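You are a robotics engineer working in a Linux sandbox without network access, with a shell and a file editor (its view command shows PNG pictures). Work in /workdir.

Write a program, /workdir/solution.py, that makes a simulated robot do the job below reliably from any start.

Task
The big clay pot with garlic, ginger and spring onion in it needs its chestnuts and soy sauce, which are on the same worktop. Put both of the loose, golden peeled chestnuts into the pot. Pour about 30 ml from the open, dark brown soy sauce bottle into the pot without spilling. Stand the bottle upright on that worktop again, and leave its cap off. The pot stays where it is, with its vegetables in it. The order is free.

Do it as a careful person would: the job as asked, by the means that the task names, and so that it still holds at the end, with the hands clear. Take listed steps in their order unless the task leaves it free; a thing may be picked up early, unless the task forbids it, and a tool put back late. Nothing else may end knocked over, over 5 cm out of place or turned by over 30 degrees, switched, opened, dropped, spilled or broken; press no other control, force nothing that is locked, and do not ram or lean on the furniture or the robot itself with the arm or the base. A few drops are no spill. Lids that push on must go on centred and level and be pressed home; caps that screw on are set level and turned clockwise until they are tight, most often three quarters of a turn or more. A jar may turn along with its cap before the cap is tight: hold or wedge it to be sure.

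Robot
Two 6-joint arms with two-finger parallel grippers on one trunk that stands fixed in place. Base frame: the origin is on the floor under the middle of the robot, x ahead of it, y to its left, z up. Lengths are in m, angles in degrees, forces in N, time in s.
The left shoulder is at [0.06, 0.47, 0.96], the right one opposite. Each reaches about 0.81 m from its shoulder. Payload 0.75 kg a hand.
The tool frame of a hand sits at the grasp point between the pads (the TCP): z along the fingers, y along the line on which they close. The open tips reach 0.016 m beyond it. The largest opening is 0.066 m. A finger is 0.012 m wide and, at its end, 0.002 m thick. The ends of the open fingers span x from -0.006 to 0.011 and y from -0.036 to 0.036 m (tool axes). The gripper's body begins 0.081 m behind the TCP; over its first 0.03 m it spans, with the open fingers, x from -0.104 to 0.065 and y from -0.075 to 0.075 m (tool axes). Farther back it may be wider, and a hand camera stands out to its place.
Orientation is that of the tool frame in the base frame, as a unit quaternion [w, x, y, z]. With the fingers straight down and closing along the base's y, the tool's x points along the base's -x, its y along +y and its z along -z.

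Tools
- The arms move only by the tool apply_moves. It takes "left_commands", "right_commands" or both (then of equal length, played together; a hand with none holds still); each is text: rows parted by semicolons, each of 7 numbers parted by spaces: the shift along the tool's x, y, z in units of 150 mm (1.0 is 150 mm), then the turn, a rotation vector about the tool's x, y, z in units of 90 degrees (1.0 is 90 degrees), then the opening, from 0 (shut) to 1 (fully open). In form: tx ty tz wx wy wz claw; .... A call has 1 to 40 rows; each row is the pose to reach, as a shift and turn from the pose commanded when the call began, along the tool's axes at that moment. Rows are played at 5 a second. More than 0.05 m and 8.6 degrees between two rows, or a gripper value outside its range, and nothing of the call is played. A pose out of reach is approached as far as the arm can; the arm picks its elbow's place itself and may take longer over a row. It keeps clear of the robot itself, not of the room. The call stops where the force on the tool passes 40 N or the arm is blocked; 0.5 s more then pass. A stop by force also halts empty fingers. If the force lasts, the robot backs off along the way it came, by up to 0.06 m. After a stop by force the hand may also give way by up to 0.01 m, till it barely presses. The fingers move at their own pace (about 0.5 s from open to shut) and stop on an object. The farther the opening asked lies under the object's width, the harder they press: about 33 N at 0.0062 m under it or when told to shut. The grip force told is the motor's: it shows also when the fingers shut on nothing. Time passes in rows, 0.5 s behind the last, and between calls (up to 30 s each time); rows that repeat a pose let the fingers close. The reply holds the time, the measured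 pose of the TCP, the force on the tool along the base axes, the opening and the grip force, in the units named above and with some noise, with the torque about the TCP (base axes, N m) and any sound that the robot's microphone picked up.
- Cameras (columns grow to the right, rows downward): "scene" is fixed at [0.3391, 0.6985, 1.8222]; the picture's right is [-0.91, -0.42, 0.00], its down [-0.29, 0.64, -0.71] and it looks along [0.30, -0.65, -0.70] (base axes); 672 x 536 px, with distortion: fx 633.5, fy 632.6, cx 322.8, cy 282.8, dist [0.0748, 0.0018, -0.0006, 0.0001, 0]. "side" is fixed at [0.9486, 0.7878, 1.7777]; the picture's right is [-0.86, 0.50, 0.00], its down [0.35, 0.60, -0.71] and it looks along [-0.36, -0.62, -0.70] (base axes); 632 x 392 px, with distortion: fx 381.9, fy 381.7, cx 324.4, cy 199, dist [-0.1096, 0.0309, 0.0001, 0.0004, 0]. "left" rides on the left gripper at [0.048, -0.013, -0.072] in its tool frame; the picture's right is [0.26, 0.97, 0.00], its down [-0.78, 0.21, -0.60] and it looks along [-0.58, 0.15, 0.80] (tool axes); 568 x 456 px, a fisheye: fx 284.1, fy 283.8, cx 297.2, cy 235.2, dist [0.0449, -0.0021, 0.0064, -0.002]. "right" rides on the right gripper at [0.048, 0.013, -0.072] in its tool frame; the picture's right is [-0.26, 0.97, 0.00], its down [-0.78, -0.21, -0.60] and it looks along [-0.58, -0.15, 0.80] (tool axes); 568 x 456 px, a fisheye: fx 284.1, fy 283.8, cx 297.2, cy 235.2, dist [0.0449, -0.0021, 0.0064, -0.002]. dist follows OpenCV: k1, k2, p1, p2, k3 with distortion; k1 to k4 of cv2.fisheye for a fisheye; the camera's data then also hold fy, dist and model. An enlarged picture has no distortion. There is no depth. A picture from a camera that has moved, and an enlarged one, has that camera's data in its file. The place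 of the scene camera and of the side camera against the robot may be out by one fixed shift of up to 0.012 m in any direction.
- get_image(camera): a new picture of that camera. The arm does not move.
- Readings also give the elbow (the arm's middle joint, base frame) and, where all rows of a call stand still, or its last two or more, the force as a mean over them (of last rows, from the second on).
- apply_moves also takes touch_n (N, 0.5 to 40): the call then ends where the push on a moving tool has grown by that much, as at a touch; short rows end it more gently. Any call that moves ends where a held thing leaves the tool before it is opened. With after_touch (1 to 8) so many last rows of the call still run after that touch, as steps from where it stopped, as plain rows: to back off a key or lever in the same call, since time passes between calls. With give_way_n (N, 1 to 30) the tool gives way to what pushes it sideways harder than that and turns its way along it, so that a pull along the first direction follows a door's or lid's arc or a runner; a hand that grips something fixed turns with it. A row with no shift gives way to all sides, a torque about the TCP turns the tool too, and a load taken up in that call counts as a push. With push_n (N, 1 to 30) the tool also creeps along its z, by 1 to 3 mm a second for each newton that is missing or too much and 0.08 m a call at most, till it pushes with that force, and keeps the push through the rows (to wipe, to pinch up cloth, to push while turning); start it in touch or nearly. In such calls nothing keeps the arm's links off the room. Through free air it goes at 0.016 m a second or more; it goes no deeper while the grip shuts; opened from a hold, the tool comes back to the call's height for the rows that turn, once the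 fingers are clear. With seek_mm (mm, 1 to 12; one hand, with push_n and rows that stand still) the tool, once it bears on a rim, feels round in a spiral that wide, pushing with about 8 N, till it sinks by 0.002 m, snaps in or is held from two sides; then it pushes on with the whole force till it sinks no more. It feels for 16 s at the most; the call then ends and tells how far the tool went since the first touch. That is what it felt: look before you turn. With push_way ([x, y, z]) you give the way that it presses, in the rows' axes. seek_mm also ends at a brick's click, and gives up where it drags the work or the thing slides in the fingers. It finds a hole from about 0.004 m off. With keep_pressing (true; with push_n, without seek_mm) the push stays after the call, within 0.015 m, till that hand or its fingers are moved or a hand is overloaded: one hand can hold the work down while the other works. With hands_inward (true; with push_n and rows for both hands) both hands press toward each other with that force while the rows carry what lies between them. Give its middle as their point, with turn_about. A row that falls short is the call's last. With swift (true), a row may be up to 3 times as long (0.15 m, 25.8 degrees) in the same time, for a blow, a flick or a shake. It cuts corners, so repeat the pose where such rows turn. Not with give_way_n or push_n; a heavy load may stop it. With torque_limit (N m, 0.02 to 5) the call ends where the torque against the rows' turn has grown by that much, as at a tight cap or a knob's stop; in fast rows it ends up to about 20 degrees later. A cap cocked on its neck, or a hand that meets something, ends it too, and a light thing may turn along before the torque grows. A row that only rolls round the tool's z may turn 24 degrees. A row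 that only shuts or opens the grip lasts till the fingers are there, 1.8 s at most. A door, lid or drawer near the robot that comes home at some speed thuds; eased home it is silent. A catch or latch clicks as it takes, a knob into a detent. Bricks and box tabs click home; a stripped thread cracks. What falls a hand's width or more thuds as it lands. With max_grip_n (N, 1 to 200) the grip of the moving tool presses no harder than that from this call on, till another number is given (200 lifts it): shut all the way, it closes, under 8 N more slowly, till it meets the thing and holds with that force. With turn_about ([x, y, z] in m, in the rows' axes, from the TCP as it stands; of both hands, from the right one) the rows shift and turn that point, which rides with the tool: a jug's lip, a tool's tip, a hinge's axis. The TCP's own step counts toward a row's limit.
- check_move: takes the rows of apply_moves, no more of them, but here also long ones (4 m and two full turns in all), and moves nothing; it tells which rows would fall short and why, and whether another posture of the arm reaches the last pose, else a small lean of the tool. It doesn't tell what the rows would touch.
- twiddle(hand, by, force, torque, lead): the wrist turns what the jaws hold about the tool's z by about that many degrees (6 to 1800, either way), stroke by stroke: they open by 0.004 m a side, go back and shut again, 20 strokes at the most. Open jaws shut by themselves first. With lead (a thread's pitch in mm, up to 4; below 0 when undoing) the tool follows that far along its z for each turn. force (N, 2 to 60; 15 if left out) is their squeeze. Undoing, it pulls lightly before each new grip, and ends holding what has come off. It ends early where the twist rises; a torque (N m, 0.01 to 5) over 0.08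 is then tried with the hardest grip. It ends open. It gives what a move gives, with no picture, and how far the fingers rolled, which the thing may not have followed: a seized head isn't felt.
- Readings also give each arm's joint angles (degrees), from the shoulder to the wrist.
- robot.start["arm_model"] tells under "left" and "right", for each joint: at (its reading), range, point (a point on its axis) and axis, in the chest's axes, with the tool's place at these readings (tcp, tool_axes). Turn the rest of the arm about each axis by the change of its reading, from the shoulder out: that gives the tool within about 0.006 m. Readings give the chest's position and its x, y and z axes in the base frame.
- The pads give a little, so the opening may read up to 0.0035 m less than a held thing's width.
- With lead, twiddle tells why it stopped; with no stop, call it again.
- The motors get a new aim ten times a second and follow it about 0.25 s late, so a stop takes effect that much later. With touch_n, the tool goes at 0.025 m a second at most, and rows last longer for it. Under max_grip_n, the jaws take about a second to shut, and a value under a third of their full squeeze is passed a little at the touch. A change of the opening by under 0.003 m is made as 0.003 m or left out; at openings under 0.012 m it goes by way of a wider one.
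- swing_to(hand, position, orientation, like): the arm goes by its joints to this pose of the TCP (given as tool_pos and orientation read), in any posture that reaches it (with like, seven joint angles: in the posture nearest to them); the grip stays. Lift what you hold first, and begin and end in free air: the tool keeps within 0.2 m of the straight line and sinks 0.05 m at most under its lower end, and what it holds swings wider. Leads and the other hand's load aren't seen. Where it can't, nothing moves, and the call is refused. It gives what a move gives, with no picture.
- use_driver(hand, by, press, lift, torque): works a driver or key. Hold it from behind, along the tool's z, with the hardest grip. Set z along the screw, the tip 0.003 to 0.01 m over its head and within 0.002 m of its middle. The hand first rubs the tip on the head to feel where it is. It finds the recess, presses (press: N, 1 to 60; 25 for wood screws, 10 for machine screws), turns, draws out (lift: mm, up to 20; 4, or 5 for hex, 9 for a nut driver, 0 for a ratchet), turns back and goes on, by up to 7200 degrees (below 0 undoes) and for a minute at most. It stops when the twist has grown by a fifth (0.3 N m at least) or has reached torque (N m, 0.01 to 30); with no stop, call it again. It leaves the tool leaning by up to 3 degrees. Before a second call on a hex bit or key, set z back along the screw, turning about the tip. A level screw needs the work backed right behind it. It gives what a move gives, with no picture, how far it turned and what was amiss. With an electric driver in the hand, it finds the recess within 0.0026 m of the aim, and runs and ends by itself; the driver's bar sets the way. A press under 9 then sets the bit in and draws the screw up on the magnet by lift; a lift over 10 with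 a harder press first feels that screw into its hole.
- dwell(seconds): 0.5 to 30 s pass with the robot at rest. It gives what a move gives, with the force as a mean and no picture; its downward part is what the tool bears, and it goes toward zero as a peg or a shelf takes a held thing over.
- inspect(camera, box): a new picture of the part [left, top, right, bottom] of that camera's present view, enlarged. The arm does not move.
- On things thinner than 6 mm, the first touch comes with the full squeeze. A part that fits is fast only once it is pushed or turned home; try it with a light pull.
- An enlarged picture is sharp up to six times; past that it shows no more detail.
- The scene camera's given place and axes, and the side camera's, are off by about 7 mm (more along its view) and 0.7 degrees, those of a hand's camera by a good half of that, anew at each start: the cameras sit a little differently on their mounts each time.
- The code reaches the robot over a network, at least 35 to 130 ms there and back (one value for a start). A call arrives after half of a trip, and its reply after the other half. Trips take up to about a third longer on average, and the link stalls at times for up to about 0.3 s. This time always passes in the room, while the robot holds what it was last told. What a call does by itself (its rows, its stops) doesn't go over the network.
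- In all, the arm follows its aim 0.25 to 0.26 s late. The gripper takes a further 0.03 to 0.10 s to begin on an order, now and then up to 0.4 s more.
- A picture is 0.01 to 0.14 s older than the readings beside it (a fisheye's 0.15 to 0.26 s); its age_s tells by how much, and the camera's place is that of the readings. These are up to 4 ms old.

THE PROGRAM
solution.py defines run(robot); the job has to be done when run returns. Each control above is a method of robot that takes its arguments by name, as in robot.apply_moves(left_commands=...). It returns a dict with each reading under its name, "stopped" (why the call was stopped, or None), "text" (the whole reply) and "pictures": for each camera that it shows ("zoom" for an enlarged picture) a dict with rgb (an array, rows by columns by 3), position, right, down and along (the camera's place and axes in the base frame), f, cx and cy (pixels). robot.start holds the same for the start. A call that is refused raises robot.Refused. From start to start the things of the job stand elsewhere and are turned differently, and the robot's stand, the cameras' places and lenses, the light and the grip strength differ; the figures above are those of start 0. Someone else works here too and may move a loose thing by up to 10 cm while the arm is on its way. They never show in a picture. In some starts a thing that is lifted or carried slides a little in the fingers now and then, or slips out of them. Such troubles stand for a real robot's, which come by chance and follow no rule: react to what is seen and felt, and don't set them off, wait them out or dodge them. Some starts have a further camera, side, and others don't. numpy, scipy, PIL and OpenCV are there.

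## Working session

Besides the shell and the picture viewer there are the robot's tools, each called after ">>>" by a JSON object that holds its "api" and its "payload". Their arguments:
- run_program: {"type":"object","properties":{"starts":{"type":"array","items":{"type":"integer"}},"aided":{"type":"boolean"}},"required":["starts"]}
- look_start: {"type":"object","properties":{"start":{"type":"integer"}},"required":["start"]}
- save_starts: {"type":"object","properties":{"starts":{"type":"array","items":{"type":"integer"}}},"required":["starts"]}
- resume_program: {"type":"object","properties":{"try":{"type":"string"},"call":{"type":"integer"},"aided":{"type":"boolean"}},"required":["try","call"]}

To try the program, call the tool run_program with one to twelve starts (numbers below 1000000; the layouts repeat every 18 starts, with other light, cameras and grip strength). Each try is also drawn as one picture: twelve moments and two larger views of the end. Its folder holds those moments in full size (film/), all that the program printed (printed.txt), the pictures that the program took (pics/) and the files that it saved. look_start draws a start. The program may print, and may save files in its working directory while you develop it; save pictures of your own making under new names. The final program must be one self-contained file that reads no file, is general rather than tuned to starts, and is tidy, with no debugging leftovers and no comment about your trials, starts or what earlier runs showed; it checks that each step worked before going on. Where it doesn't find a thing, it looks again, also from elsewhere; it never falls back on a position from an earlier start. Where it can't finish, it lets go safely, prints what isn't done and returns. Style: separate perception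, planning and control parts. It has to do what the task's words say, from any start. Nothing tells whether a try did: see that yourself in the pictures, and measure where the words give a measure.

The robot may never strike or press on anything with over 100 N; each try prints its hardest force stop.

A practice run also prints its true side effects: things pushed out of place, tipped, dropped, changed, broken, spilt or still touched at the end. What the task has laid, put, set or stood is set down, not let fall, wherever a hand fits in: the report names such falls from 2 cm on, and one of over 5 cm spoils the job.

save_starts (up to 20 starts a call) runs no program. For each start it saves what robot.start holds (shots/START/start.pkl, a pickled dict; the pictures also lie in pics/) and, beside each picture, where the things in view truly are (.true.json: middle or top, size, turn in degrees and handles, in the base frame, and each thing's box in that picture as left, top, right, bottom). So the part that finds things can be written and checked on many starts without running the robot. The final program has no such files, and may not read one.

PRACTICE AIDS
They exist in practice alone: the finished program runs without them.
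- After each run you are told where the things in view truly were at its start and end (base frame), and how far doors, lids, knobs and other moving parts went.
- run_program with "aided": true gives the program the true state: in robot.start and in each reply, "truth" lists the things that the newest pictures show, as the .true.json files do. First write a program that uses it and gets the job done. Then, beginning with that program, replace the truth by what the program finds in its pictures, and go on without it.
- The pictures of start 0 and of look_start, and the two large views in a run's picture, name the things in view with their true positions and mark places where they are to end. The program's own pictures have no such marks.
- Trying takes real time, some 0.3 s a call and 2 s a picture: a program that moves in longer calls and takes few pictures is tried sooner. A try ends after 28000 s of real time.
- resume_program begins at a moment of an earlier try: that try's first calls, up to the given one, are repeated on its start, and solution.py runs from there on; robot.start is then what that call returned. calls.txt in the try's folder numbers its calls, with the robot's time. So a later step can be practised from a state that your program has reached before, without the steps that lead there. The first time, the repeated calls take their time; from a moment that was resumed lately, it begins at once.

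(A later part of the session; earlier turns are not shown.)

>>> {"api": "run_program", "payload": {"starts": [2012,2013,2014,2015,2016,2017,2018,2019,2020,2021,2022,2023], "aided": true}}

```text
start 2012: the program ran to its end; ended at 238 s after 165 calls; force stops 0; side effects: none; picture: runs/028_start2012/film.png
truly, at the start (base frame, m): peeled chestnut middle [0.541, 0.25, 0.921], turned 5.0 degrees; clay pot middle [0.62, -0.03, 0.965], turned 180.0 degrees; peeled chestnut middle [0.616, 0.249, 0.921], turned 55.0 degrees; soy sauce bottle middle [0.562, -0.298, 1.004], turned -81.0 degrees; sink unit worktop top [0.808, -0.017, 0.91], turned -90.0 degrees; front left burner knob middle [0.413, -0.454, 0.866], turned to 0.0 degrees (shut 0.0, open 270.0); rear left burner knob middle [0.413, -0.571, 0.866], turned to 0.0 degrees (shut 0.0, open 270.0); medium burner cap middle [0.598, -0.478, 0.918], turned -180.0 degrees; oven dial middle [0.413, -0.708, 0.866], turned to 0.0 degrees (shut 0.0, open 270.0)
truly, at the end (base frame, m): peeled chestnut middle [0.614, 0.002, 0.938], turned -65.0 degrees; clay pot middle [0.62, -0.03, 0.965], turned 180.0 degrees; peeled chestnut middle [0.651, -0.041, 0.938], turned -137.0 degrees; soy sauce bottle middle [0.564, -0.298, 1.004], turned -81.0 degrees; sink unit worktop top [0.808, -0.017, 0.91], turned -90.0 degrees; front left burner knob middle [0.413, -0.454, 0.866], turned to 0.0 degrees (shut 0.0, open 270.0); rear left burner knob middle [0.413, -0.571, 0.866], turned to 0.0 degrees (shut 0.0, open 270.0); medium burner cap middle [0.598, -0.478, 0.918], turned -180.0 degrees; oven dial middle [0.413, -0.708, 0.866], turned to 0.0 degrees (shut 0.0, open 270.0); left burner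 grate middle [0.703, -0.466, 0.926], turned 180.0 degrees
truly, parts that move: front left burner knob turns from 0 (shut) to 270 (open) degrees: 0 at the start, 0 to 0 on the way, 0 at the end; rear left burner knob turns from 0 (shut) to 270 (open) degrees: 0 at the start, 0 to 0 on the way, 0 at the end; oven dial turns from 0 (shut) to 270 (open) degrees: 0 at the start, 0 to 0 on the way, 0 at the end
sauce: the bottle is not where the hand is going
about 30 ml of sauce poured
Done.

start 2013: the program ran to its end; ended at 256 s after 173 calls; force stops 0; side effects: none; picture: runs/028_start2013/film.png
truly, at the start (base frame, m): peeled chestnut middle [0.615, 0.276, 0.921], turned 9.0 degrees; clay pot middle [0.62, -0.03, 0.965], turned 180.0 degrees; peeled chestnut middle [0.515, 0.207, 0.921], turned -125.0 degrees; soy sauce bottle middle [0.527, -0.268, 1.004], turned 137.0 degrees; sink unit worktop top [0.808, -0.017, 0.91], turned -90.0 degrees; front left burner knob middle [0.413, -0.454, 0.866], turned to 0.0 degrees (shut 0.0, open 270.0); rear left burner knob middle [0.413, -0.571, 0.866], turned to 0.0 degrees (shut 0.0, open 270.0); medium burner cap middle [0.598, -0.478, 0.918], turned -180.0 degrees; oven dial middle [0.413, -0.708, 0.866], turned to 0.0 degrees (shut 0.0, open 270.0)
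truly, at the end (base frame, m): peeled chestnut middle [0.612, 0.007, 0.938], turned -56.0 degrees; clay pot middle [0.62, -0.03, 0.965], turned 180.0 degrees; peeled chestnut middle [0.631, -0.046, 0.931], turned 95.0 degrees; soy sauce bottle middle [0.529, -0.268, 1.004], turned 136.0 degrees; sink unit worktop top [0.808, -0.017, 0.91], turned -90.0 degrees; front left burner knob middle [0.413, -0.454, 0.866], turned to 0.0 degrees (shut 0.0, open 270.0); rear left burner knob middle [0.413, -0.571, 0.866], turned to 0.0 degrees (shut 0.0, open 270.0); medium burner cap middle [0.598, -0.478, 0.918], turned -180.0 degrees; oven dial middle [0.413, -0.708, 0.866], turned to 0.0 degrees (shut 0.0, open 270.0)
truly, parts that move: front left burner knob turns from 0 (shut) to 270 (open) degrees: 0 at the start, 0 to 0 on the way, 0 at the end; rear left burner knob turns from 0 (shut) to 270 (open) degrees: 0 at the start, 0 to 0 on the way, 0 at the end; oven dial turns from 0 (shut) to 270 (open) degrees: 0 at the start, 0 to 0 on the way, 0 at the end
chestnut: it is not where the hand is going
sauce: the bottle is not where the hand is going
about 30 ml of sauce poured
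Done.

start 2014: the program ran to its end; ended at 213 s after 166 calls; force stops 1, the hardest at 40 N; side effects: none; picture: runs/028_start2014/film.png
truly, at the start (base frame, m): peeled chestnut middle [0.588, 0.288, 0.921], turned 178.0 degrees; clay pot middle [0.62, 0.02, 0.965], turned 180.0 degrees; peeled chestnut middle [0.595, 0.238, 0.921], turned -93.0 degrees; soy sauce bottle middle [0.578, -0.208, 1.004], turned 33.0 degrees; sink unit worktop top [0.808, 0.033, 0.91], turned -90.0 degrees; rear left burner knob middle [0.413, -0.521, 0.866], turned to 0.0 degrees (shut 0.0, open 270.0); front left burner knob middle [0.413, -0.404, 0.866], turned to 0.0 degrees (shut 0.0, open 270.0); oven dial middle [0.413, -0.658, 0.866], turned to 0.0 degrees (shut 0.0, open 270.0); medium burner cap middle [0.598, -0.428, 0.918], turned -180.0 degrees
truly, at the end (base frame, m): peeled chestnut middle [0.655, 0.04, 0.94], turned -177.0 degrees; clay pot middle [0.62, 0.02, 0.965], turned -180.0 degrees; peeled chestnut middle [0.618, -0.016, 0.932], turned -82.0 degrees; soy sauce bottle middle [0.586, -0.203, 1.004], turned 37.0 degrees; sink unit worktop top [0.808, 0.033, 0.91], turned -90.0 degrees; rear left burner knob middle [0.413, -0.521, 0.866], turned to 0.0 degrees (shut 0.0, open 270.0); front left burner knob middle [0.413, -0.404, 0.866], turned to 0.0 degrees (shut 0.0, open 270.0); oven dial middle [0.413, -0.658, 0.866], turned to 0.0 degrees (shut 0.0, open 270.0); medium burner cap middle [0.598, -0.428, 0.918], turned -180.0 degrees; rear right burner knob middle [0.413, -0.795, 0.866], turned to 0.0 degrees (shut 0.0, open 270.0)
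truly, parts that move: rear left burner knob turns from 0 (shut) to 270 (open) degrees: 0 at the start, 0 to 0 on the way, 0 at the end; front left burner knob turns from 0 (shut) to 270 (open) degrees: 0 at the start, 0 to 0 on the way, 0 at the end; oven dial turns from 0 (shut) to 270 (open) degrees: 0 at the start, 0 to 0 on the way, 0 at the end; rear right burner knob turns from 0 (shut) to 270 (open) degrees: 0 at the start, 0 to 0 on the way, 0 at the end
chestnut: it is not where the hand is going
sauce: the bottle is not where the hand is going
about 30 ml of sauce poured
Done.

start 2015: the program ran to its end; ended at 250 s after 191 calls; force stops 9, the hardest at 40 N; side effects: none; picture: runs/028_start2015/film.png
truly, at the start (base frame, m): peeled chestnut middle [0.533, 0.314, 0.921], turned -85.0 degrees; clay pot middle [0.62, 0.02, 0.965], turned 180.0 degrees; peeled chestnut middle [0.635, 0.311, 0.921], turned -108.0 degrees; soy sauce bottle middle [0.537, -0.216, 1.004], turned 28.0 degrees; sink unit worktop top [0.808, 0.033, 0.91], turned -90.0 degrees; rear left burner knob middle [0.413, -0.521, 0.866], turned to 0.0 degrees (shut 0.0, open 270.0); front left burner knob middle [0.413, -0.404, 0.866], turned to 0.0 degrees (shut 0.0, open 270.0); oven dial middle [0.413, -0.658, 0.866], turned to 0.0 degrees (shut 0.0, open 270.0); medium burner cap middle [0.598, -0.428, 0.918], turned -180.0 degrees
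truly, at the end (base frame, m): peeled chestnut middle [0.617, -0.021, 0.934], turned -98.0 degrees; clay pot middle [0.62, 0.02, 0.965], turned 180.0 degrees; peeled chestnut middle [0.656, 0.02, 0.939], turned -125.0 degrees; soy sauce bottle middle [0.536, -0.218, 1.004], turned 30.0 degrees; sink unit worktop top [0.808, 0.033, 0.91], turned -90.0 degrees; rear left burner knob middle [0.413, -0.521, 0.866], turned to 0.0 degrees (shut 0.0, open 270.0); front left burner knob middle [0.413, -0.404, 0.866], turned to 0.0 degrees (shut 0.0, open 270.0); oven dial middle [0.413, -0.658, 0.866], turned to 0.0 degrees (shut 0.0, open 270.0); medium burner cap middle [0.598, -0.428, 0.918], turned -180.0 degrees
truly, parts that move: rear left burner knob turns from 0 (shut) to 270 (open) degrees: 0 at the start, 0 to 0 on the way, 0 at the end; front left burner knob turns from 0 (shut) to 270 (open) degrees: 0 at the start, 0 to 0 on the way, 0 at the end; oven dial turns from 0 (shut) to 270 (open) degrees: 0 at the start, 0 to 0 on the way, 0 at the end; rear right burner knob turns from 0 (shut) to 270 (open) degrees: 0 at the start, 0 to 0 on the way, 0 at the end
chestnut: the left arm stopped in row 7 (left hand): the force on the tool passed its limit at 40 N (the readings are from after the stop); the commanded pose is now the measured one
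the left arm stopped in row 8 (left hand): the force on the tool passed its limit at 40 N (the readings are from after the stop); the commanded pose is now the measured one
sauce: the bottle is not where the hand is going
sauce: the bottle slid down in the fingers
about 30 ml of sauce poured
Done.

start 2016: the program ran to its end; ended at 241 s after 169 calls; force stops 0; side effects: none; picture: runs/028_start2016/film.png
truly, at the start (base frame, m): peeled chestnut middle [0.569, 0.232, 0.921], turned 56.0 degrees; clay pot middle [0.62, -0.08, 0.965], turned 180.0 degrees; peeled chestnut middle [0.637, 0.15, 0.921], turned 43.0 degrees; soy sauce bottle middle [0.661, -0.32, 1.004], turned -67.0 degrees; sink unit worktop top [0.808, -0.067, 0.91], turned -90.0 degrees; front left burner knob middle [0.413, -0.504, 0.866], turned to 0.0 degrees (shut 0.0, open 270.0); rear left burner knob middle [0.413, -0.621, 0.866], turned to 0.0 degrees (shut 0.0, open 270.0); medium burner cap middle [0.598, -0.528, 0.918], turned -180.0 degrees; oven dial middle [0.413, -0.758, 0.866], turned to 0.0 degrees (shut 0.0, open 270.0)
truly, at the end (base frame, m): peeled chestnut middle [0.658, -0.08, 0.94], turned -128.0 degrees; clay pot middle [0.62, -0.08, 0.965], turned -180.0 degrees; peeled chestnut middle [0.625, -0.046, 0.938], turned -155.0 degrees; soy sauce bottle middle [0.668, -0.318, 1.004], turned -66.0 degrees; sink unit worktop top [0.808, -0.067, 0.91], turned -90.0 degrees; front left burner knob middle [0.413, -0.504, 0.866], turned to 0.0 degrees (shut 0.0, open 270.0); rear left burner knob middle [0.413, -0.621, 0.866], turned to 0.0 degrees (shut 0.0, open 270.0); medium burner cap middle [0.598, -0.528, 0.918], turned -180.0 degrees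; oven dial middle [0.413, -0.758, 0.866], turned to 0.0 degrees (shut 0.0, open 270.0)
truly, parts that move: front left burner knob turns from 0 (shut) to 270 (open) degrees: 0 at the start, 0 to 0 on the way, 0 at the end; rear left burner knob turns from 0 (shut) to 270 (open) degrees: 0 at the start, 0 to 0 on the way, 0 at the end; oven dial turns from 0 (shut) to 270 (open) degrees: 0 at the start, 0 to 0 on the way, 0 at the end; kettle switch turns from 0 (shut) to 14 (open) degrees: 0 at the start, 0 to 0 on the way, 0 at the end; kettle lid turns from 0 (shut) to 82 (open) degrees: -0 at the start, -0 to -0 on the way, -0 at the end
chestnut: it is not where the hand is going
about 30 ml of sauce poured
Done.

start 2017: the program ran to its end; ended at 210 s after 153 calls; force stops 0; side effects: none; picture: runs/028_start2017/film.png
truly, at the start (base frame, m): peeled chestnut middle [0.634, 0.285, 0.921], turned 86.0 degrees; clay pot middle [0.629, 0.032, 0.965], turned 170.0 degrees; peeled chestnut middle [0.571, 0.323, 0.921], turned -150.0 degrees; soy sauce bottle middle [0.533, -0.24, 1.004], turned 81.0 degrees; sink unit worktop top [0.808, 0.033, 0.91], turned -90.0 degrees; rear left burner knob middle [0.413, -0.521, 0.866], turned to 0.0 degrees (shut 0.0, open 270.0); front left burner knob middle [0.413, -0.404, 0.866], turned to 0.0 degrees (shut 0.0, open 270.0); oven dial middle [0.413, -0.658, 0.866], turned to 0.0 degrees (shut 0.0, open 270.0); medium burner cap middle [0.598, -0.428, 0.918], turned -180.0 degrees
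truly, at the end (base frame, m): peeled chestnut middle [0.627, -0.005, 0.935], turned 82.0 degrees; clay pot middle [0.629, 0.032, 0.965], turned 170.0 degrees; peeled chestnut middle [0.666, 0.052, 0.938], turned -172.0 degrees; soy sauce bottle middle [0.536, -0.239, 1.004], turned 81.0 degrees; sink unit worktop top [0.808, 0.033, 0.91], turned -90.0 degrees; rear left burner knob middle [0.413, -0.521, 0.866], turned to 0.0 degrees (shut 0.0, open 270.0); front left burner knob middle [0.413, -0.404, 0.866], turned to 0.0 degrees (shut 0.0, open 270.0); oven dial middle [0.413, -0.658, 0.866], turned to 0.0 degrees (shut 0.0, open 270.0); medium burner cap middle [0.598, -0.428, 0.918], turned -180.0 degrees; rear right burner knob middle [0.413, -0.795, 0.866], turned to 0.0 degrees (shut 0.0, open 270.0)
truly, parts that move: rear left burner knob turns from 0 (shut) to 270 (open) degrees: 0 at the start, 0 to 0 on the way, 0 at the end; front left burner knob turns from 0 (shut) to 270 (open) degrees: 0 at the start, 0 to 0 on the way, 0 at the end; oven dial turns from 0 (shut) to 270 (open) degrees: 0 at the start, 0 to 0 on the way, 0 at the end; rear right burner knob turns from 0 (shut) to 270 (open) degrees: 0 at the start, 0 to 0 on the way, 0 at the end
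chestnut: it is not where the hand is going
sauce: the bottle is not where the hand is going
about 30 ml of sauce poured
Done.

start 2018: the program ran to its end; ended at 264 s after 182 calls; force stops 0; side effects: none; picture: runs/028_start2018/film.png
truly, at the start (base frame, m): peeled chestnut middle [0.613, 0.232, 0.921], turned 166.0 degrees; clay pot middle [0.636, -0.081, 0.965], turned -6.0 degrees; peeled chestnut middle [0.611, 0.18, 0.921], turned 98.0 degrees; soy sauce bottle middle [0.617, -0.33, 1.004], turned -175.0 degrees; front left burner knob middle [0.413, -0.504, 0.866], turned to 0.0 degrees (shut 0.0, open 270.0); rear left burner knob middle [0.413, -0.621, 0.866], turned to 0.0 degrees (shut 0.0, open 270.0); medium burner cap middle [0.598, -0.528, 0.918], turned -180.0 degrees; oven dial middle [0.413, -0.758, 0.866], turned to 0.0 degrees (shut 0.0, open 270.0)
truly, at the end (base frame, m): peeled chestnut middle [0.677, -0.086, 0.939], turned 76.0 degrees; clay pot middle [0.636, -0.081, 0.965], turned -6.0 degrees; peeled chestnut middle [0.638, -0.049, 0.931], turned 166.0 degrees; soy sauce bottle middle [0.621, -0.331, 1.004], turned 176.0 degrees; front left burner knob middle [0.413, -0.504, 0.866], turned to 0.0 degrees (shut 0.0, open 270.0); rear left burner knob middle [0.413, -0.621, 0.866], turned to 0.0 degrees (shut 0.0, open 270.0); medium burner cap middle [0.598, -0.528, 0.918], turned -180.0 degrees; oven dial middle [0.413, -0.758, 0.866], turned to 0.0 degrees (shut 0.0, open 270.0)
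truly, parts that move: front left burner knob turns from 0 (shut) to 270 (open) degrees: 0 at the start, 0 to 0 on the way, 0 at the end; rear left burner knob turns from 0 (shut) to 270 (open) degrees: 0 at the start, 0 to 0 on the way, 0 at the end; oven dial turns from 0 (shut) to 270 (open) degrees: 0 at the start, 0 to 0 on the way, 0 at the end; kettle switch turns from 0 (shut) to 14 (open) degrees: 0 at the start, 0 to 0 on the way, 0 at the end
chestnut: it is not where the hand is going
sauce: the bottle is not where the hand is going
about 30 ml of sauce poured
Done.

start 2019: the program ran to its end; ended at 224 s after 148 calls; force stops 8, the hardest at 40 N; side effects: none; picture: runs/028_start2019/film.png
truly, at the start (base frame, m): peeled chestnut middle [0.65, 0.319, 0.921], turned -70.0 degrees; clay pot middle [0.632, 0.061, 0.965], turned 174.0 degrees; peeled chestnut middle [0.514, 0.337, 0.921], turned -139.0 degrees; soy sauce bottle middle [0.669, -0.192, 1.004], turned -157.0 degrees; sink unit worktop top [0.808, 0.033, 0.91], turned -90.0 degrees; rear left burner knob middle [0.413, -0.521, 0.866], turned to 0.0 degrees (shut 0.0, open 270.0); front left burner knob middle [0.413, -0.404, 0.866], turned to 0.0 degrees (shut 0.0, open 270.0); oven dial middle [0.413, -0.658, 0.866], turned to 0.0 degrees (shut 0.0, open 270.0); medium burner cap middle [0.598, -0.428, 0.918], turned -180.0 degrees
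truly, at the end (base frame, m): peeled chestnut middle [0.627, 0.023, 0.933], turned -82.0 degrees; clay pot middle [0.63, 0.061, 0.965], turned 175.0 degrees; peeled chestnut middle [0.659, 0.084, 0.937], turned -153.0 degrees; soy sauce bottle middle [0.667, -0.192, 1.004], turned -164.0 degrees; sink unit worktop top [0.808, 0.033, 0.91], turned -90.0 degrees; rear left burner knob middle [0.413, -0.521, 0.866], turned to 0.0 degrees (shut 0.0, open 270.0); front left burner knob middle [0.413, -0.404, 0.866], turned to 0.0 degrees (shut 0.0, open 270.0); oven dial middle [0.413, -0.658, 0.866], turned to 0.0 degrees (shut 0.0, open 270.0); medium burner cap middle [0.598, -0.428, 0.918], turned -180.0 degrees; rear right burner knob middle [0.413, -0.795, 0.866], turned to 0.0 degrees (shut 0.0, open 270.0)
truly, parts that move: rear left burner knob turns from 0 (shut) to 270 (open) degrees: 0 at the start, 0 to 0 on the way, 0 at the end; front left burner knob turns from 0 (shut) to 270 (open) degrees: 0 at the start, 0 to 0 on the way, 0 at the end; oven dial turns from 0 (shut) to 270 (open) degrees: 0 at the start, 0 to 0 on the way, 0 at the end; kettle switch turns from 0 (shut) to 14 (open) degrees: 0 at the start, 0 to 0 on the way, 0 at the end; rear right burner knob turns from 0 (shut) to 270 (open) degrees: 0 at the start, 0 to 0 on the way, 0 at the end
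chestnut: it is not where the hand is going
sauce: the bottle is not where the hand is going
the right arm stopped in row 14 (right hand): the force on the tool passed its limit at 40 N (the readings are from after the stop); the commanded pose is now the measured one
the right arm stopped in row 11 (right hand): the force on the tool passed its limit at 40 N (the readings are from after the stop); the commanded pose is now the measured one
about 30 ml of sauce poured
Done.

start 2020: the program ran to its end; ended at 185 s after 129 calls; force stops 0; side effects: none; picture: runs/028_start2020/film.png
truly, at the start (base frame, m): peeled chestnut middle [0.575, 0.329, 0.921], turned 51.0 degrees; clay pot middle [0.62, 0.02, 0.965], turned 180.0 degrees; peeled chestnut middle [0.658, 0.301, 0.921], turned -107.0 degrees; soy sauce bottle middle [0.559, -0.244, 1.004], turned -115.0 degrees; sink unit worktop top [0.808, 0.033, 0.91], turned -90.0 degrees; rear left burner knob middle [0.413, -0.521, 0.866], turned to 0.0 degrees (shut 0.0, open 270.0); front left burner knob middle [0.413, -0.404, 0.866], turned to 0.0 degrees (shut 0.0, open 270.0); oven dial middle [0.413, -0.658, 0.866], turned to 0.0 degrees (shut 0.0, open 270.0); medium burner cap middle [0.598, -0.428, 0.918], turned -180.0 degrees; garlic clove middle [0.576, 0.076, 0.926], turned 111.0 degrees; ginger slice middle [0.57, 0.051, 0.924], turned 180.0 degrees; ginger slice middle [0.607, 0.109, 0.935], turned 169.0 degrees; spring onion piece middle [0.557, 0.017, 0.926], turned -113.0 degrees; spring onion piece middle [0.607, 0.09, 0.931], turned 5.0 degrees; spring onion piece middle [0.568, 0.028, 0.927], turned -107.0 degrees; spring onion piece middle [0.585, 0.037, 0.928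], turned 61.0 degrees
truly, at the end (base frame, m): peeled chestnut middle [0.62, -0.013, 0.932], turned 12.0 degrees; clay pot middle [0.62, 0.02, 0.965], turned -180.0 degrees; peeled chestnut middle [0.656, 0.036, 0.94], turned -130.0 degrees; soy sauce bottle middle [0.56, -0.244, 1.004], turned -115.0 degrees; sink unit worktop top [0.808, 0.033, 0.91], turned -90.0 degrees; front left burner knob middle [0.413, -0.404, 0.866], turned to 0.0 degrees (shut 0.0, open 270.0); rear left burner knob middle [0.413, -0.521, 0.866], turned to 0.0 degrees (shut 0.0, open 270.0); oven dial middle [0.413, -0.658, 0.866], turned to 0.0 degrees (shut 0.0, open 270.0); medium burner cap middle [0.598, -0.428, 0.918], turned -180.0 degrees; garlic clove middle [0.576, 0.076, 0.926], turned 111.0 degrees; ginger slice middle [0.57, 0.051, 0.924], turned 180.0 degrees; ginger slice middle [0.607, 0.109, 0.935], turned 169.0 degrees; spring onion piece middle [0.557, 0.017, 0.926], turned -113.0 degrees; spring onion piece middle [0.607, 0.09, 0.931], turned 5.0 degrees; spring onion piece middle [0.568, 0.028, 0.927], turned -107.0 degrees; spring onion piece middle [0.585, 0.037, 0.928], turned 61.0 degrees
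truly, parts that move: rear left burner knob turns from 0 (shut) to 270 (open) degrees: 0 at the start, 0 to 0 on the way, 0 at the end; front left burner knob turns from 0 (shut) to 270 (open) degrees: 0 at the start, 0 to 0 on the way, 0 at the end; oven dial turns from 0 (shut) to 270 (open) degrees: 0 at the start, 0 to 0 on the way, 0 at the end; kettle switch turns from 0 (shut) to 14 (open) degrees: 0 at the start, 0 to 0 on the way, 0 at the end
sauce: the bottle is not where the hand is going
about 30 ml of sauce poured
Done.

start 2021: the program ran to its end; ended at 199 s after 139 calls; force stops 0; side effects: none; picture: runs/028_start2021/film.png
truly, at the start (base frame, m): peeled chestnut middle [0.535, 0.253, 0.921], turned 109.0 degrees; clay pot middle [0.62, 0.02, 0.965], turned 180.0 degrees; peeled chestnut middle [0.553, 0.325, 0.921], turned 29.0 degrees; soy sauce bottle middle [0.683, -0.241, 1.004], turned -110.0 degrees; sink unit worktop top [0.808, 0.033, 0.91], turned -90.0 degrees; rear left burner knob middle [0.413, -0.521, 0.866], turned to 0.0 degrees (shut 0.0, open 270.0); front left burner knob middle [0.413, -0.404, 0.866], turned to 0.0 degrees (shut 0.0, open 270.0); oven dial middle [0.413, -0.658, 0.866], turned to 0.0 degrees (shut 0.0, open 270.0); medium burner cap middle [0.598, -0.428, 0.918], turned -180.0 degrees
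truly, at the end (base frame, m): peeled chestnut middle [0.62, -0.015, 0.934], turned 90.0 degrees; clay pot middle [0.62, 0.02, 0.965], turned 180.0 degrees; peeled chestnut middle [0.654, 0.017, 0.939], turned -3.0 degrees; soy sauce bottle middle [0.685, -0.24, 1.004], turned -110.0 degrees; sink unit worktop top [0.808, 0.033, 0.91], turned -90.0 degrees; rear left burner knob middle [0.413, -0.521, 0.866], turned to 0.0 degrees (shut 0.0, open 270.0); front left burner knob middle [0.413, -0.404, 0.866], turned to 0.0 degrees (shut 0.0, open 270.0); oven dial middle [0.413, -0.658, 0.866], turned to 0.0 degrees (shut 0.0, open 270.0); medium burner cap middle [0.598, -0.428, 0.918], turned -180.0 degrees; rear right burner knob middle [0.413, -0.795, 0.866], turned to 0.0 degrees (shut 0.0, open 270.0)
truly, parts that move: rear left burner knob turns from 0 (shut) to 270 (open) degrees: 0 at the start, 0 to 0 on the way, 0 at the end; front left burner knob turns from 0 (shut) to 270 (open) degrees: 0 at the start, 0 to 0 on the way, 0 at the end; oven dial turns from 0 (shut) to 270 (open) degrees: 0 at the start, 0 to 0 on the way, 0 at the end; kettle switch turns from 0 (shut) to 14 (open) degrees: 0 at the start, 0 to 0 on the way, 0 at the end; kettle lid turns from 0 (shut) to 82 (open) degrees: -0 at the start, -0 to -0 on the way, -0 at the end; rear right burner knob turns from 0 (shut) to 270 (open) degrees: 0 at the start, 0 to 0 on the way, 0 at the end
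chestnut: it is gone from its place
sauce: the bottle is not where the hand is going
about 31 ml of sauce poured
Done.

start 2022: the program ran to its end; ended at 185 s after 129 calls; force stops 0; side effects: none; picture: runs/028_start2022/film.png
truly, at the start (base frame, m): peeled chestnut middle [0.542, 0.3, 0.921], turned -16.0 degrees; clay pot middle [0.62, 0.02, 0.965], turned 180.0 degrees; peeled chestnut middle [0.651, 0.276, 0.921], turned 65.0 degrees; soy sauce bottle middle [0.522, -0.208, 1.004], turned -3.0 degrees; sink unit worktop top [0.808, 0.033, 0.91], turned -90.0 degrees; rear left burner knob middle [0.413, -0.521, 0.866], turned to 0.0 degrees (shut 0.0, open 270.0); front left burner knob middle [0.413, -0.404, 0.866], turned to 0.0 degrees (shut 0.0, open 270.0); oven dial middle [0.413, -0.658, 0.866], turned to 0.0 degrees (shut 0.0, open 270.0); medium burner cap middle [0.598, -0.428, 0.918], turned -180.0 degrees; garlic clove middle [0.576, 0.076, 0.926], turned 111.0 degrees; ginger slice middle [0.57, 0.051, 0.924], turned 180.0 degrees; spring onion piece middle [0.557, 0.017, 0.926], turned -113.0 degrees; ginger slice middle [0.607, 0.109, 0.935], turned 169.0 degrees; spring onion piece middle [0.568, 0.028, 0.927], turned -107.0 degrees; spring onion piece middle [0.607, 0.09, 0.931], turned 5.0 degrees; spring onion piece middle [0.585, 0.037, 0.928], turned 61.0 degrees
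truly, at the end (base frame, m): peeled chestnut middle [0.664, 0.041, 0.939], turned -42.0 degrees; clay pot middle [0.62, 0.02, 0.965], turned 180.0 degrees; peeled chestnut middle [0.621, -0.015, 0.932], turned 47.0 degrees; soy sauce bottle middle [0.523, -0.206, 1.004], turned -3.0 degrees; sink unit worktop top [0.808, 0.033, 0.91], turned -90.0 degrees; rear left burner knob middle [0.413, -0.521, 0.866], turned to 0.0 degrees (shut 0.0, open 270.0); front left burner knob middle [0.413, -0.404, 0.866], turned to 0.0 degrees (shut 0.0, open 270.0); oven dial middle [0.413, -0.658, 0.866], turned to 0.0 degrees (shut 0.0, open 270.0); medium burner cap middle [0.598, -0.428, 0.918], turned -180.0 degrees; garlic clove middle [0.576, 0.076, 0.926], turned 111.0 degrees; ginger slice middle [0.57, 0.051, 0.924], turned 180.0 degrees; spring onion piece middle [0.557, 0.017, 0.926], turned -113.0 degrees; ginger slice middle [0.607, 0.109, 0.935], turned 169.0 degrees; spring onion piece middle [0.568, 0.028, 0.927], turned -107.0 degrees; spring onion piece middle [0.607, 0.09, 0.931], turned 5.0 degrees; spring onion piece middle [0.585, 0.037, 0.928], turned 61.0 degrees
truly, parts that move: rear left burner knob turns from 0 (shut) to 270 (open) degrees: 0 at the start, 0 to 0 on the way, 0 at the end; front left burner knob turns from 0 (shut) to 270 (open) degrees: 0 at the start, 0 to 0 on the way, 0 at the end; oven dial turns from 0 (shut) to 270 (open) degrees: 0 at the start, 0 to 0 on the way, 0 at the end; kettle switch turns from 0 (shut) to 14 (open) degrees: 0 at the start, 0 to 0 on the way, 0 at the end
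sauce: the bottle is not where the hand is going
about 30 ml of sauce poured
Done.

start 2023: the program ran to its end; ended at 301 s after 239 calls; force stops 0; side effects: none; picture: runs/028_start2023/film.png
truly, at the start (base frame, m): peeled chestnut middle [0.6, 0.302, 0.921], turned 155.0 degrees; clay pot middle [0.62, 0.02, 0.965], turned 180.0 degrees; peeled chestnut middle [0.52, 0.289, 0.921], turned 154.0 degrees; soy sauce bottle middle [0.537, -0.219, 1.004], turned -74.0 degrees; sink unit worktop top [0.808, 0.033, 0.91], turned -90.0 degrees; rear left burner knob middle [0.413, -0.521, 0.866], turned to 0.0 degrees (shut 0.0, open 270.0); front left burner knob middle [0.413, -0.404, 0.866], turned to 0.0 degrees (shut 0.0, open 270.0); oven dial middle [0.413, -0.658, 0.866], turned to 0.0 degrees (shut 0.0, open 270.0); medium burner cap middle [0.598, -0.428, 0.918], turned -180.0 degrees; spring onion piece middle [0.557, 0.017, 0.926], turned -113.0 degrees; ginger slice middle [0.57, 0.051, 0.924], turned 180.0 degrees; garlic clove middle [0.576, 0.076, 0.926], turned 111.0 degrees; spring onion piece middle [0.568, 0.028, 0.927], turned -107.0 degrees
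truly, at the end (base frame, m): peeled chestnut middle [0.658, 0.024, 0.94], turned 133.0 degrees; clay pot middle [0.62, 0.02, 0.965], turned 180.0 degrees; peeled chestnut middle [0.621, -0.015, 0.932], turned 140.0 degrees; soy sauce bottle middle [0.544, -0.204, 1.004], turned -68.0 degrees; sink unit worktop top [0.808, 0.033, 0.91], turned -90.0 degrees; rear left burner knob middle [0.413, -0.521, 0.866], turned to 0.0 degrees (shut 0.0, open 270.0); front left burner knob middle [0.413, -0.404, 0.866], turned to 0.0 degrees (shut 0.0, open 270.0); oven dial middle [0.413, -0.658, 0.866], turned to 0.0 degrees (shut 0.0, open 270.0); medium burner cap middle [0.598, -0.428, 0.918], turned -180.0 degrees; spring onion piece middle [0.557, 0.017, 0.926], turned -113.0 degrees; ginger slice middle [0.57, 0.051, 0.924], turned 180.0 degrees; garlic clove middle [0.576, 0.076, 0.926], turned 111.0 degrees; spring onion piece middle [0.568, 0.028, 0.927], turned -107.0 degrees; rear right burner knob middle [0.413, -0.795, 0.866], turned to 0.0 degrees (shut 0.0, open 270.0); ginger slice middle [0.607, 0.109, 0.935], turned 169.0 degrees; spring onion piece middle [0.585, 0.037, 0.928], turned 61.0 degrees
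truly, parts that move: rear left burner knob turns from 0 (shut) to 270 (open) degrees: 0 at the start, 0 to 0 on the way, 0 at the end; front left burner knob turns from 0 (shut) to 270 (open) degrees: 0 at the start, 0 to 0 on the way, 0 at the end; oven dial turns from 0 (shut) to 270 (open) degrees: 0 at the start, 0 to 0 on the way, 0 at the end; rear right burner knob turns from 0 (shut) to 270 (open) degrees: 0 at the start, 0 to 0 on the way, 0 at the end
sauce: the bottle is not where the hand is going
sauce: the right arm stopped in row 6 (right hand): the held thing left the tool; the commanded pose is now the measured one
sauce: the bottle is not where the hand is going
sauce: the bottle is not where the hand is going
sauce: the bottle is not where the hand is going
sauce: the bottle is not where the hand is going
sauce: the bottle is not where the hand is going
sauce: the bottle is not where the hand is going
sauce: the bottle is not where the hand is going
sauce: the bottle is not where the hand is going
Not done: the sauce, of which about 0 ml is poured
```

```bash
cd /workdir && awk '/== lift/{f=1} f' runs/028_start2023/log.txt | cut -c1-200 | head -90
```

```text
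== lift right (Body([ 0.5401 -0.206   0.9114] ax [0. 0.]), Pose([ 0.5458 -0.1985  0.9907] y29 p15), Pose([ 0.5469 -0.2009  0.9867] y29 p16), 0, 15) wall 476
 #126 t144.6 r n8 Pose([ 0.5468 -0.1977  1.0214] y30 p18) err [ -1.   0. -31.] [-0.2  3.5 -0.2] F [ -0.   1. -15.] w 0.0486 g21 q [ 29  11 112   0 -13  -3] T2.73 
 #127 get_image right [(soy sauce, [0.537, -0.214, 1.036], 3)]
    refind_held (Body([ 0.0791 -0.0014  0.0125] [-0.964  0.007 -0.265]), 0.6926) (1.9s)
   TEXT stopped in row 6 (right hand): the held thing left the tool; the commanded pose is now the measured one
 #128 t149.1 r n12 Pose([ 0.5603 -0.19    1.0759] y30 p24) err [0. 0. 0.] [0. 0. 0.] F [-3. -1. -1.] w 0.0252 g21 q [29  9 99 -2  8  0] T8.34 stopped in row 6 (right hand): the held thing left the too
== stand right (Body([ 0.5401 -0.206   0.9114] ax [0. 0.]), Pose([ 0.5458 -0.1985  0.9907] y29 p15), Pose([ 0.5469 -0.2009  0.9867] y29 p16), 0, 15) wall 503
 #129 get_image right [(soy sauce, [0.549, -0.202, 1.014], 2)]
    refind_held (Body([0.1463 0.0012 0.0551] [-0.92  -0.011 -0.392]), 0.4927) (1.8s)
 #130 t152.3 r n4 Pose([ 0.5556 -0.1923  1.0667] y30 p23) err [ 3.  4. -2.] [-0.2 -0.   0.1] F [13.  9.  3.] w 0.0252 g21 q [ 29   8 102  -2   5  -1] T0.17 
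 #131 t153.1 r n1 Pose([ 0.5545 -0.1924  1.067 ] y30 p22) err [2. 4. 5.] [-0.2 -0.8  0.2] F [11.  8.  6.] w 0.0252 g21 q [ 29   8 102  -1   3  -2] T0.88 
 #132 t153.8 r n1 Pose([ 0.5541 -0.1922  1.0671] y30 p21) err [ 1.  4. 12.] [-0.1 -1.7  0.1] F [10.  6.  9.] w 0.0252 g21 q [ 29   8 103  -1   2  -2] T1.69 
 #133 t155.3 r n1 Pose([ 0.5532 -0.1955  1.0607] y30 p22) err [0. 1. 6.] [-0.1 -0.8 -0.3] F [4. 2. 5.] w 0.0657 g0 q [ 29   8 104   2   2  -5] 
 #134 t157.9 r n10 Pose([ 0.4684 -0.2454  1.0589] y29 p16) err [ 2.  1. -4.] [ 0.1  0.5 -0. ] F [12.  6. -0.] w 0.0657 g0 q [ 29  -8 129   1 -13  -3] 
 #135 t159.8 r n7 Pose([ 0.4535 -0.2549  1.0572] y28 p45) err [-1. -2. -5.] [ 0.3  0.1 -0.1] F [-4. -4. -7.] w 0.0657 g0 q [ 29  -8 111  -3  34   1] 
PRINT sauce: the right arm stopped in row 6 (right hand): the held thing left the tool; the commanded pose is now the measured one
 #136 t161.8 r n7 Pose([ 0.4519 -0.2578  1.1422] y28 p64) err [-2. -3.  2.] [ 0.2 -0.9 -0. ] F [-13.  -6. -10.] w 0.0657 g0 q [29  1 77 -2 78 -1] 
== survey right 22 wall 534
 #137 t163.8 r n7 Pose([ 0.433  -0.3189  1.2618] y22 p61) err [ 2.  1. -8.] [-0.1  1.1 -0.2] F [ 0.  1. -9.] w 0.0 g16 q [22  1 53 -2 99 -2] 
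 #138 t164.5 r n1 Pose([ 0.4326 -0.3195  1.2633] y22 p61) err [ 2.  1. -7.] [-0.2  0.9 -0.1] F [ -1.   1. -10.] w 0.0 g16 q [22  1 53 -2 99 -2] 
 #139 get_image right [(soy sauce, [0.544, -0.204, 1.004], 0)]
    find_pot (Body([0.6207 0.029  0.9035] ax [0.9 0.3]), 0.7794) 
    level right Body([0.629  0.0316 0.9097] ax [0. 0.]) tilt [ 2.9 -1.3  0. ] in tool [-131.4  250.8  396. ]
    find_bottle (Body([ 0.56   -0.188   0.9031] ax [ 0.3 -0.2]), 0.6768) (0.9s)
 #140 t168.4 r n10 Pose([ 0.4747 -0.1034  1.1944] y41 p47) err [-4. -3.  5.] [ 0.5 -0.2 -0.1] F [-13. -13. -12.] w 0.0 g16 q [42 15 54 -2 71  0] 
 #141 get_image right
    find_pot (Body([0.6352 0.0358 0.9123] ax [-1.6 -0.6]), 0.8028) 
    level right Body([0.6232 0.0312 0.9027] ax [0. 0.]) tilt [ 2.3  0.2 -0. ] in tool [-13.6   1.3 292.7]
== serve right Body([ 0.56   -0.188   0.9031] ax [0. 0.]) wall 563
 #142 t170.9 l n7 Pose([0.4662 0.1429 1.1799] y-40 p47) err [-0.  0. -4.] [0.5 0.2 0. ] F [-12.   9. -10.] w 0.066 g0 q [-39   7  68  -1  63   1] 
 #143 get_image left
    find_pot (Body([0.6222 0.0197 0.9035] ax [ 0.7 -0.7]), 0.84) 
    level left Body([0.6272 0.0149 0.9091] ax [0. 0.]) tilt [-1.4 -1.4  0. ] in tool [-12.2   4.4 281.5]
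 #144 t173.3 l n7 Pose([0.4217 0.1815 1.1122] y-39 p33) err [  5.  -2. -12.] [ 0.2  1.6 -0.3] F [11. -8.  4.] w 0.066 g0 q [-38 -12 110  -1  26   1] 
 #145 get_image left
    refind_pot (Body([0.6267 0.015  0.9107] ax [-0.6  0.4]), 0.7572) 
    level left Body([0.6233 0.0174 0.9049] ax [0. 0.]) tilt [-1.  -0.7  0. ] in tool [-37.9  -0.5 288.1]
== grasp right Body([ 0.56   -0.188   0.9031] ax [0. 0.]) wall 585
 #146 get_image right
    refind_bottle (Body([ 0.5467 -0.1972  0.905 ] ax [ 4.  -1.3]), 0.6654) 
    level right Body([ 0.5764 -0.2069  0.9185] ax [0. 0.]) tilt [ 1.  -3.7  0. ] in tool [ 138.  -125.2  154.7]
    plan_bottle_grasp (0, 15) 
 #147 t176.3 r n9 Pose([ 0.491  -0.2504  1.0525] y27 p46) err [ 2.  1. -8.] [-0.2  0.7 -0. ] F [14.  8.  3.] w 0.0 g15 q [ 27  -2 104   1  37  -1] 
 #148 get_image right
    refind_bottle (Body([ 0.563  -0.2049  0.9173] ax [-5.3  0.3]), 0.4414) (0.6s)
PRINT sauce: the bottle is not where the hand is going
 #149 t178.9 r n7 Pose([ 0.4881 -0.251   1.141 ] y27 p64) err [-3. -1.  1.] [-0.  -0.6  0.2] F [-15.  -8. -12.] w 0.0 g16 q [27  9 67  1 82  0] 
== survey right 22 wall 600
 #150 t180.9 r n7 Pose([ 0.4365 -0.3193  1.2605] y22 p61) err [ 5.  1. -9.] [-0.1  1.1  0. ] F [ 0.  1. -8.] w 0.0 g16 q [ 22   1  52   1 101   0] 
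 #151 t181.7 r n1 Pose([ 0.4358 -0.32    1.2617] y22 p61) err [ 5.  0. -8.] [-0.1  1.   0.1] F [8. 4. 5.] w 0.0 g15 q [ 22   1  52   1 101   0] 
 #152 get_image right
    find_pot (Body([0.6506 0.0136 0.9093] ax [-2.4  1.9]), 0.7761) 
    level right Body([0.6284 0.0313 0.9097] ax [0. 0.]) tilt [ 2.9 -1.3 -0. ] in tool [-148.   232.2  396.5]
    find_bottle (Body([ 0.5594 -0.1884  0.9047] ax [ 0.1 -0.4]), 0.6477) (0.8s)
 #153 t185.5 r n10 Pose([ 0.4747 -0.1035  1.2005] y41 p46) err [-4. -2. 11.] [ 0.5 -1.1 -0.2] F [2. 1. 7.] w 0.0 g16 q [42 15 54 -2 70  0] 
 #154 get_image right
    find_pot (Body([0.6366 0.0344 0.9127] ax [-1.7 -0.5]), 0.851) 
    level right Body([0.6239 0.0305 0.903 ] ax [0. 0.]) tilt [ 2.4  0.4 -0.1] in tool [ -5.3  -0.3 297.2]
== serve right Body([ 0.5594 -0.1884  0.9047] ax [0. 0.]) wall 620
 #155 t188.0 l n7 Pose([0.4673 0.1431 1.1799] y-40 p47) err [-0.  0. -5.] [0.6 0.4 0.1] F [-13.   9. -10.] w 0.066 g0 q [-38   7  68   0  63   1] 
 #156 get_image left
    find_pot (Body([0.6233 0.0182 0.9051] ax [ 0.4 -0.4]), 0.797) 
    level left Body([0.6263 0.0155 0.9083] ax [0. 0.]) tilt [-1.4 -1.1  0. ] in tool [-14.3   3.  280.6]
 #157 t190.6 l n7 Pose([0.4216 0.1821 1.112 ] y-39 p33) err [  6.  -2. -11.] [ 0.2  1.9 -0.3] F [12. -7.  3.] w 0.066 g0 q [-38 -12 110  -2  26   2] 
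 #158 get_image left
    refind_pot (Body([0.6253 0.0163 0.9085] ax [-0.3  0.3]), 0.7284) 
    level left Body([0.6235 0.0179 0.9052] ax [0. 0.]) tilt [-1.1 -0.8  0. ] in tool [-3.690e+01 -1.000e-01  2.881e+02]
== grasp right Body([ 0.5594 -0.1884  0.9047] ax [0. 0.]) wall 641
 #159 get_image right
    refind_bottle (Body([ 0.5525 -0.199   0.9061] ax [-0.  -0.1]), 0.6214) 
    level right Body([ 0.5524 -0.1998  0.9061] ax [0. 0.]) tilt [ 2.3  0.4 -0.1] in tool [ 143.6 -125.8  156.1]
    plan_bottle_grasp (0, 15) 
 #160 t193.6 r n9 Pose([ 0.4689 -0.2441  1.0416] y29 p46) err [ 3.  3. -6.] [-0.2  0.7 -0.1] F [12.  8.  2.] w 0.0 g16 q [ 29  -4 109  -3  31   1] 
 #161 get_image right
    refind_bottle (Body([ 0.5422 -0.198   0.9077] ax [-2.3 -0.9]), 0.4343) (0.6s)
PRINT sauce: the bottle is not where the hand is going
 #162 t196.3 r n8 Pose([ 0.4652 -0.2463  1.1436] y28 p64) err [-4. -2.  4.] [ 0.3 -0.7  0.3] F [-14.  -8. -11.] w 0.0 g16 q [29  5 72 -2 79  0] 
== survey right 22 wall 656
 #163 t198.3 r n7 Pose([ 0.4361 -0.3188  1.2616] y22 p61) err [ 5.  1. -9.] [-0.2  0.8 -0.1] F [ 0.  1. -8.] w 0.0 g16 q [22  1 53 -2 98 -2] 
 #164 t199.1 r n1 Pose([ 0.4359 -0.3191  1.2621] y22 p61) err [ 5.  1. -8.] [-0.2  0.7 -0.1] F [ 2.  1. -8.] w 0.0 g16 q [22  1 52 -2 98 -2] 
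 #165 get_image right
    find_pot (Body([0.6129 0.0251 0.8975] ax [1.6 0.7]), 0.7703) 
    level right Body([0.6281 0.0316 0.91  ] ax [0. 0.]) tilt [ 3.  -1.3 -0. ] in tool [-118.1  251.2  395.5]
    find_bottle (Body([ 0.559  -0.1881  0.904 ] ax [ 0.1 -0.3]), 0.672) (0.9s)
 #166 t203.0 r n10 Pose([ 0.476  -0.1033  1.1969] y41 p46) err [-2. -2.  7.] [ 0.5 -0.8 -0. ] F [2. 1. 7.] w 0.0 g16 q [42 15 54 -2 70  0] 
 #167 get_image right
    find_pot (Body([0.6354 0.0365 0.9106] ax [-1.5 -0.6]), 0.8313) 
    level right Body([0.6244 0.0318 0.9015] ax [0. 0.]) tilt [ 2.4  0.2 -0.1] in tool [ -7.3   2.5 295.7]
== serve right Body([ 0.559  -0.1881  0.904 ] ax [0. 0.]) wall 677
 #168 t205.4 l n7 Pose([0.4681 0.145  1.1802] y-39 p47) err [ 1.  2. -5.] [ 0.3  0.4 -0. ] F [-12.  10. -11.] w 0.066 g0 q [-38   7  68   0  64   1] 
```

```bash
cd /workdir && for s in 2014 2015 2019; do echo ==== $s; grep -v TEXT runs/028_start$s/log.txt | grep -B3 -A2 "stopped in" | cut -c1-165; done
```

```text
==== 2014
 #40 t49.9 l n8 Pose([0.6498 0.0483 0.9551] y-35 p44) err [1. 1. 0.] [-0.4  0.   0.3] F [ 4. -2.  5.] w 0.032 g12 q [-36  56  31  -1  47   0] 
 #41 t50.9 l n1 Pose([0.6497 0.0474 0.9544] y-35 p44) err [2. 1. 5.] [-0.6 -0.6  0.5] F [ 6. -4.  8.] w 0.032 g12 q [-36  57  30  -1  48   0] 
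 #42 t52.3 l n1 Pose([0.6496 0.0474 0.9529] y-36 p44) err [2. 1. 4.] [-0.5 -0.5  0.4] F [-6.  4. -3.] w 0.048 g0 q [-36  57  30  -2  48   0] 
 #43 t53.7 l n19 Pose([0.6418 0.0536 0.9722] y-35 p46) err [0. 0. 0.] [0. 0. 0.] F [ 3. -1.  5.] w 0.048 g0 q [-36  54  32  -1  50   0] stopped in row 5 (left hand):
 #44 t57.9 l n18 Pose([0.4797 0.1476 1.1687] y-38 p49) err [  8.  -4. -18.] [-0.1  1.8 -0.5] F [ 18. -12.   9.] w 0.048 g0 q [-37   9  67  -2  63   0] 
== survey left 22 wall 172
==== 2015
 #30 t34.4 l n1 Pose([0.6405 0.0341 0.9909] y-37 p41) err [-0. -1.  0.] [-0.2  0.1  0.5] F [-12.   8.  -1.] w 0.0286 g13 q [-37  53  31   1  47   0] 
 #31 t36.6 l n8 Pose([0.6485 0.0292 0.9506] y-37 p41) err [ 0. -0.  1.] [-0.4  0.1  0.3] F [-9.  6.  4.] w 0.0286 g13 q [-37  57  31   1  43   0] 
 #32 t38.0 l n1 Pose([0.6482 0.0295 0.9511] y-37 p41) err [-0. -0.  1.] [-0.3  0.3  0.2] F [-22.  18.  -5.] w 0.0445 g0 q [-37  57  31   1  44   0] 
 #33 t39.5 l n19 Pose([0.6392 0.0364 0.9736] y-37 p43) err [0. 0. 0.] [0. 0. 0.] F [-17.  13.  -0.] w 0.0445 g0 q [-37  55  30   1  48   0] stopped in row 5 (left ha
 #34 t41.5 l n21 Pose([0.6378 0.0367 0.9855] y-37 p42) err [0. 0. 0.] [0. 0. 0.] F [ 2. -2.  5.] w 0.0445 g0 q [-37  53  32   0  47   0] stopped in row 8 (left hand)
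 #35 t43.5 l n20 Pose([0.6325 0.041  0.9967] y-37 p43) err [0. 0. 0.] [0. 0. 0.] F [-11.   8.   1.] w 0.0445 g0 q [-37  51  32   1  50   0] stopped in row 8 (left ha
 #36 t45.4 l n19 Pose([0.6284 0.0446 1.0062] y-37 p43) err [0. 0. 0.] [0. 0. 0.] F [-26.  20.  -6.] w 0.0445 g0 q [-37  49  34   1  50   0] stopped in row 7 (left ha
PRINT chestnut: the left arm stopped in row 7 (left hand): the force on the tool passed its limit at 40 N (the readings are from after the stop); the commanded pose 
 #37 t46.6 l n10 Pose([0.6255 0.0469 1.0086] y-37 p43) err [0. 0. 0.] [0. 0. 0.] F [-26.  20.  -8.] w 0.0445 g0 q [-37  48  36   1  49   0] stopped in row 4 (left ha
 #38 t48.7 l n13 Pose([0.6227 0.0486 1.0203] y-37 p43) err [0. 0. 0.] [0. 0. 0.] F [-25.  18.  -7.] w 0.0445 g0 q [-37  46  37   1  49   0] stopped in row 8 (left ha
 #39 t50.2 l n10 Pose([0.6205 0.0507 1.0307] y-37 p42) err [0. 0. 0.] [0. 0. 0.] F [-27.  21. -10.] w 0.0445 g0 q [-37  45  39   1  49   0] stopped in row 5 (left ha
 #40 t52.3 l n11 Pose([0.6151 0.0545 1.0509] y-37 p41) err [0. 0. 0.] [0. 0. 0.] F [-27.  20. -10.] w 0.0445 g0 q [-37  42  39   1  50   0] stopped in row 8 (left ha
PRINT the left arm stopped in row 8 (left hand): the force on the tool passed its limit at 40 N (the readings are from after the stop); the commanded pose is now the
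 #41 t53.6 l n7 Pose([0.6118 0.057  1.0577] y-37 p41) err [0. 0. 0.] [0. 0. 0.] F [-3.  3.  2.] w 0.0445 g0 q [-37  41  42   1  48   0] stopped in row 4 (left hand):
 #42 t55.9 l n9 Pose([0.5948 0.0698 1.1125] y-37 p38) err [  7.  -5. -27.] [-0.1  2.5 -0.1] F [ 23. -18.   8.] w 0.0445 g0 q [-37  33  46   1  49   0] 
== survey left 22 wall 155
==== 2019
    refind_pot (Body([0.6424 0.0738 0.9064] ax [ 0.2 -0.2]), 0.8678) 
    level left Body([0.6433 0.0728 0.9081] ax [0. 0.]) tilt [ 1.5 -2.3  0. ] in tool [-40.7   2.2 288.7]
== stand right (Body([ 0.6691 -0.1812  0.9099] ax [0. 0.]), Pose([ 0.6768 -0.1777  0.992 ] y25 p14), Pose([ 0.6744 -0.178   0.9858] y25 p16), 0, 15) wall 496
 #125 t173.0 r n8 Pose([ 0.6685 -0.0854  1.0667] y12 p22) err [0. 0. 0.] [0. 0. 0.] F [-6. -6. -2.] w 0.048 g29 q [ 39  44  46 -46  36 -11] T58.72 stopped in row 7 (
 #126 t175.5 r n13 Pose([ 0.6693 -0.0847  1.0636] y12 p20) err [0. 0. 0.] [0. 0. 0.] F [6. 4. 1.] w 0.048 g28 q [ 39  43  47 -49  34 -11] T61.41 stopped in row 10 (r
 #127 t178.1 r n13 Pose([ 0.6685 -0.0859  1.0657] y12 p21) err [0. 0. 0.] [0. 0. 0.] F [5. 5. 1.] w 0.048 g29 q [ 39  43  46 -47  35 -12] T61.22 stopped in row 10 (r
 #128 t181.3 r n15 Pose([ 0.6679 -0.0845  1.0665] y12 p21) err [0. 0. 0.] [0. 0. 0.] F [-3. -1. -1.] w 0.048 g28 q [ 39  43  46 -46  35 -12] T59.89 stopped in row 14
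PRINT the right arm stopped in row 14 (right hand): the force on the tool passed its limit at 40 N (the readings are from after the stop); the commanded pose is now 
== stand right (Body([ 0.6691 -0.1812  0.9099] ax [0. 0.]), Pose([ 0.6768 -0.1777  0.992 ] y25 p14), Pose([ 0.6744 -0.178   0.9858] y25 p16), 0, 15) wall 519
 #129 t182.9 r n7 Pose([ 0.6655 -0.0879  1.0539] y11 p23) err [0. 0. 0.] [0. 0. 0.] F [-17. -13.  -4.] w 0.048 g28 q [ 39  43  48 -47  35  -6] T55.66 stopped in row 
 #130 t185.8 r n12 Pose([ 0.6649 -0.0888  1.0559] y11 p23) err [0. 0. 0.] [0. 0. 0.] F [6. 5. 2.] w 0.048 g29 q [ 39  43  48 -46  36  -6] T54.78 stopped in row 11 (r
 #131 t188.6 r n12 Pose([ 0.6637 -0.0896  1.0568] y11 p24) err [0. 0. 0.] [0. 0. 0.] F [-19. -17.  -8.] w 0.048 g29 q [ 39  43  48 -45  36  -6] T54.48 stopped in row
 #132 t191.4 r n11 Pose([ 0.6618 -0.0903  1.066 ] y11 p23) err [0. 0. 0.] [0. 0. 0.] F [-9. -8. -5.] w 0.048 g29 q [ 39  42  49 -46  36  -5] T52.98 stopped in row 11
PRINT the right arm stopped in row 11 (right hand): the force on the tool passed its limit at 40 N (the readings are from after the stop); the commanded pose is now 
== stand right (Body([ 0.6691 -0.1812  0.9099] ax [0. 0.]), Pose([ 0.6768 -0.1777  0.992 ] y25 p14), Pose([ 0.6744 -0.178   0.9858] y25 p16), 0, 15) wall 547
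 #133 get_image right [(peeled ch, [0.661, 0.083, 0.937], 14), (soy sauce, [0.645, -0.093, 1.072], 52)]
```

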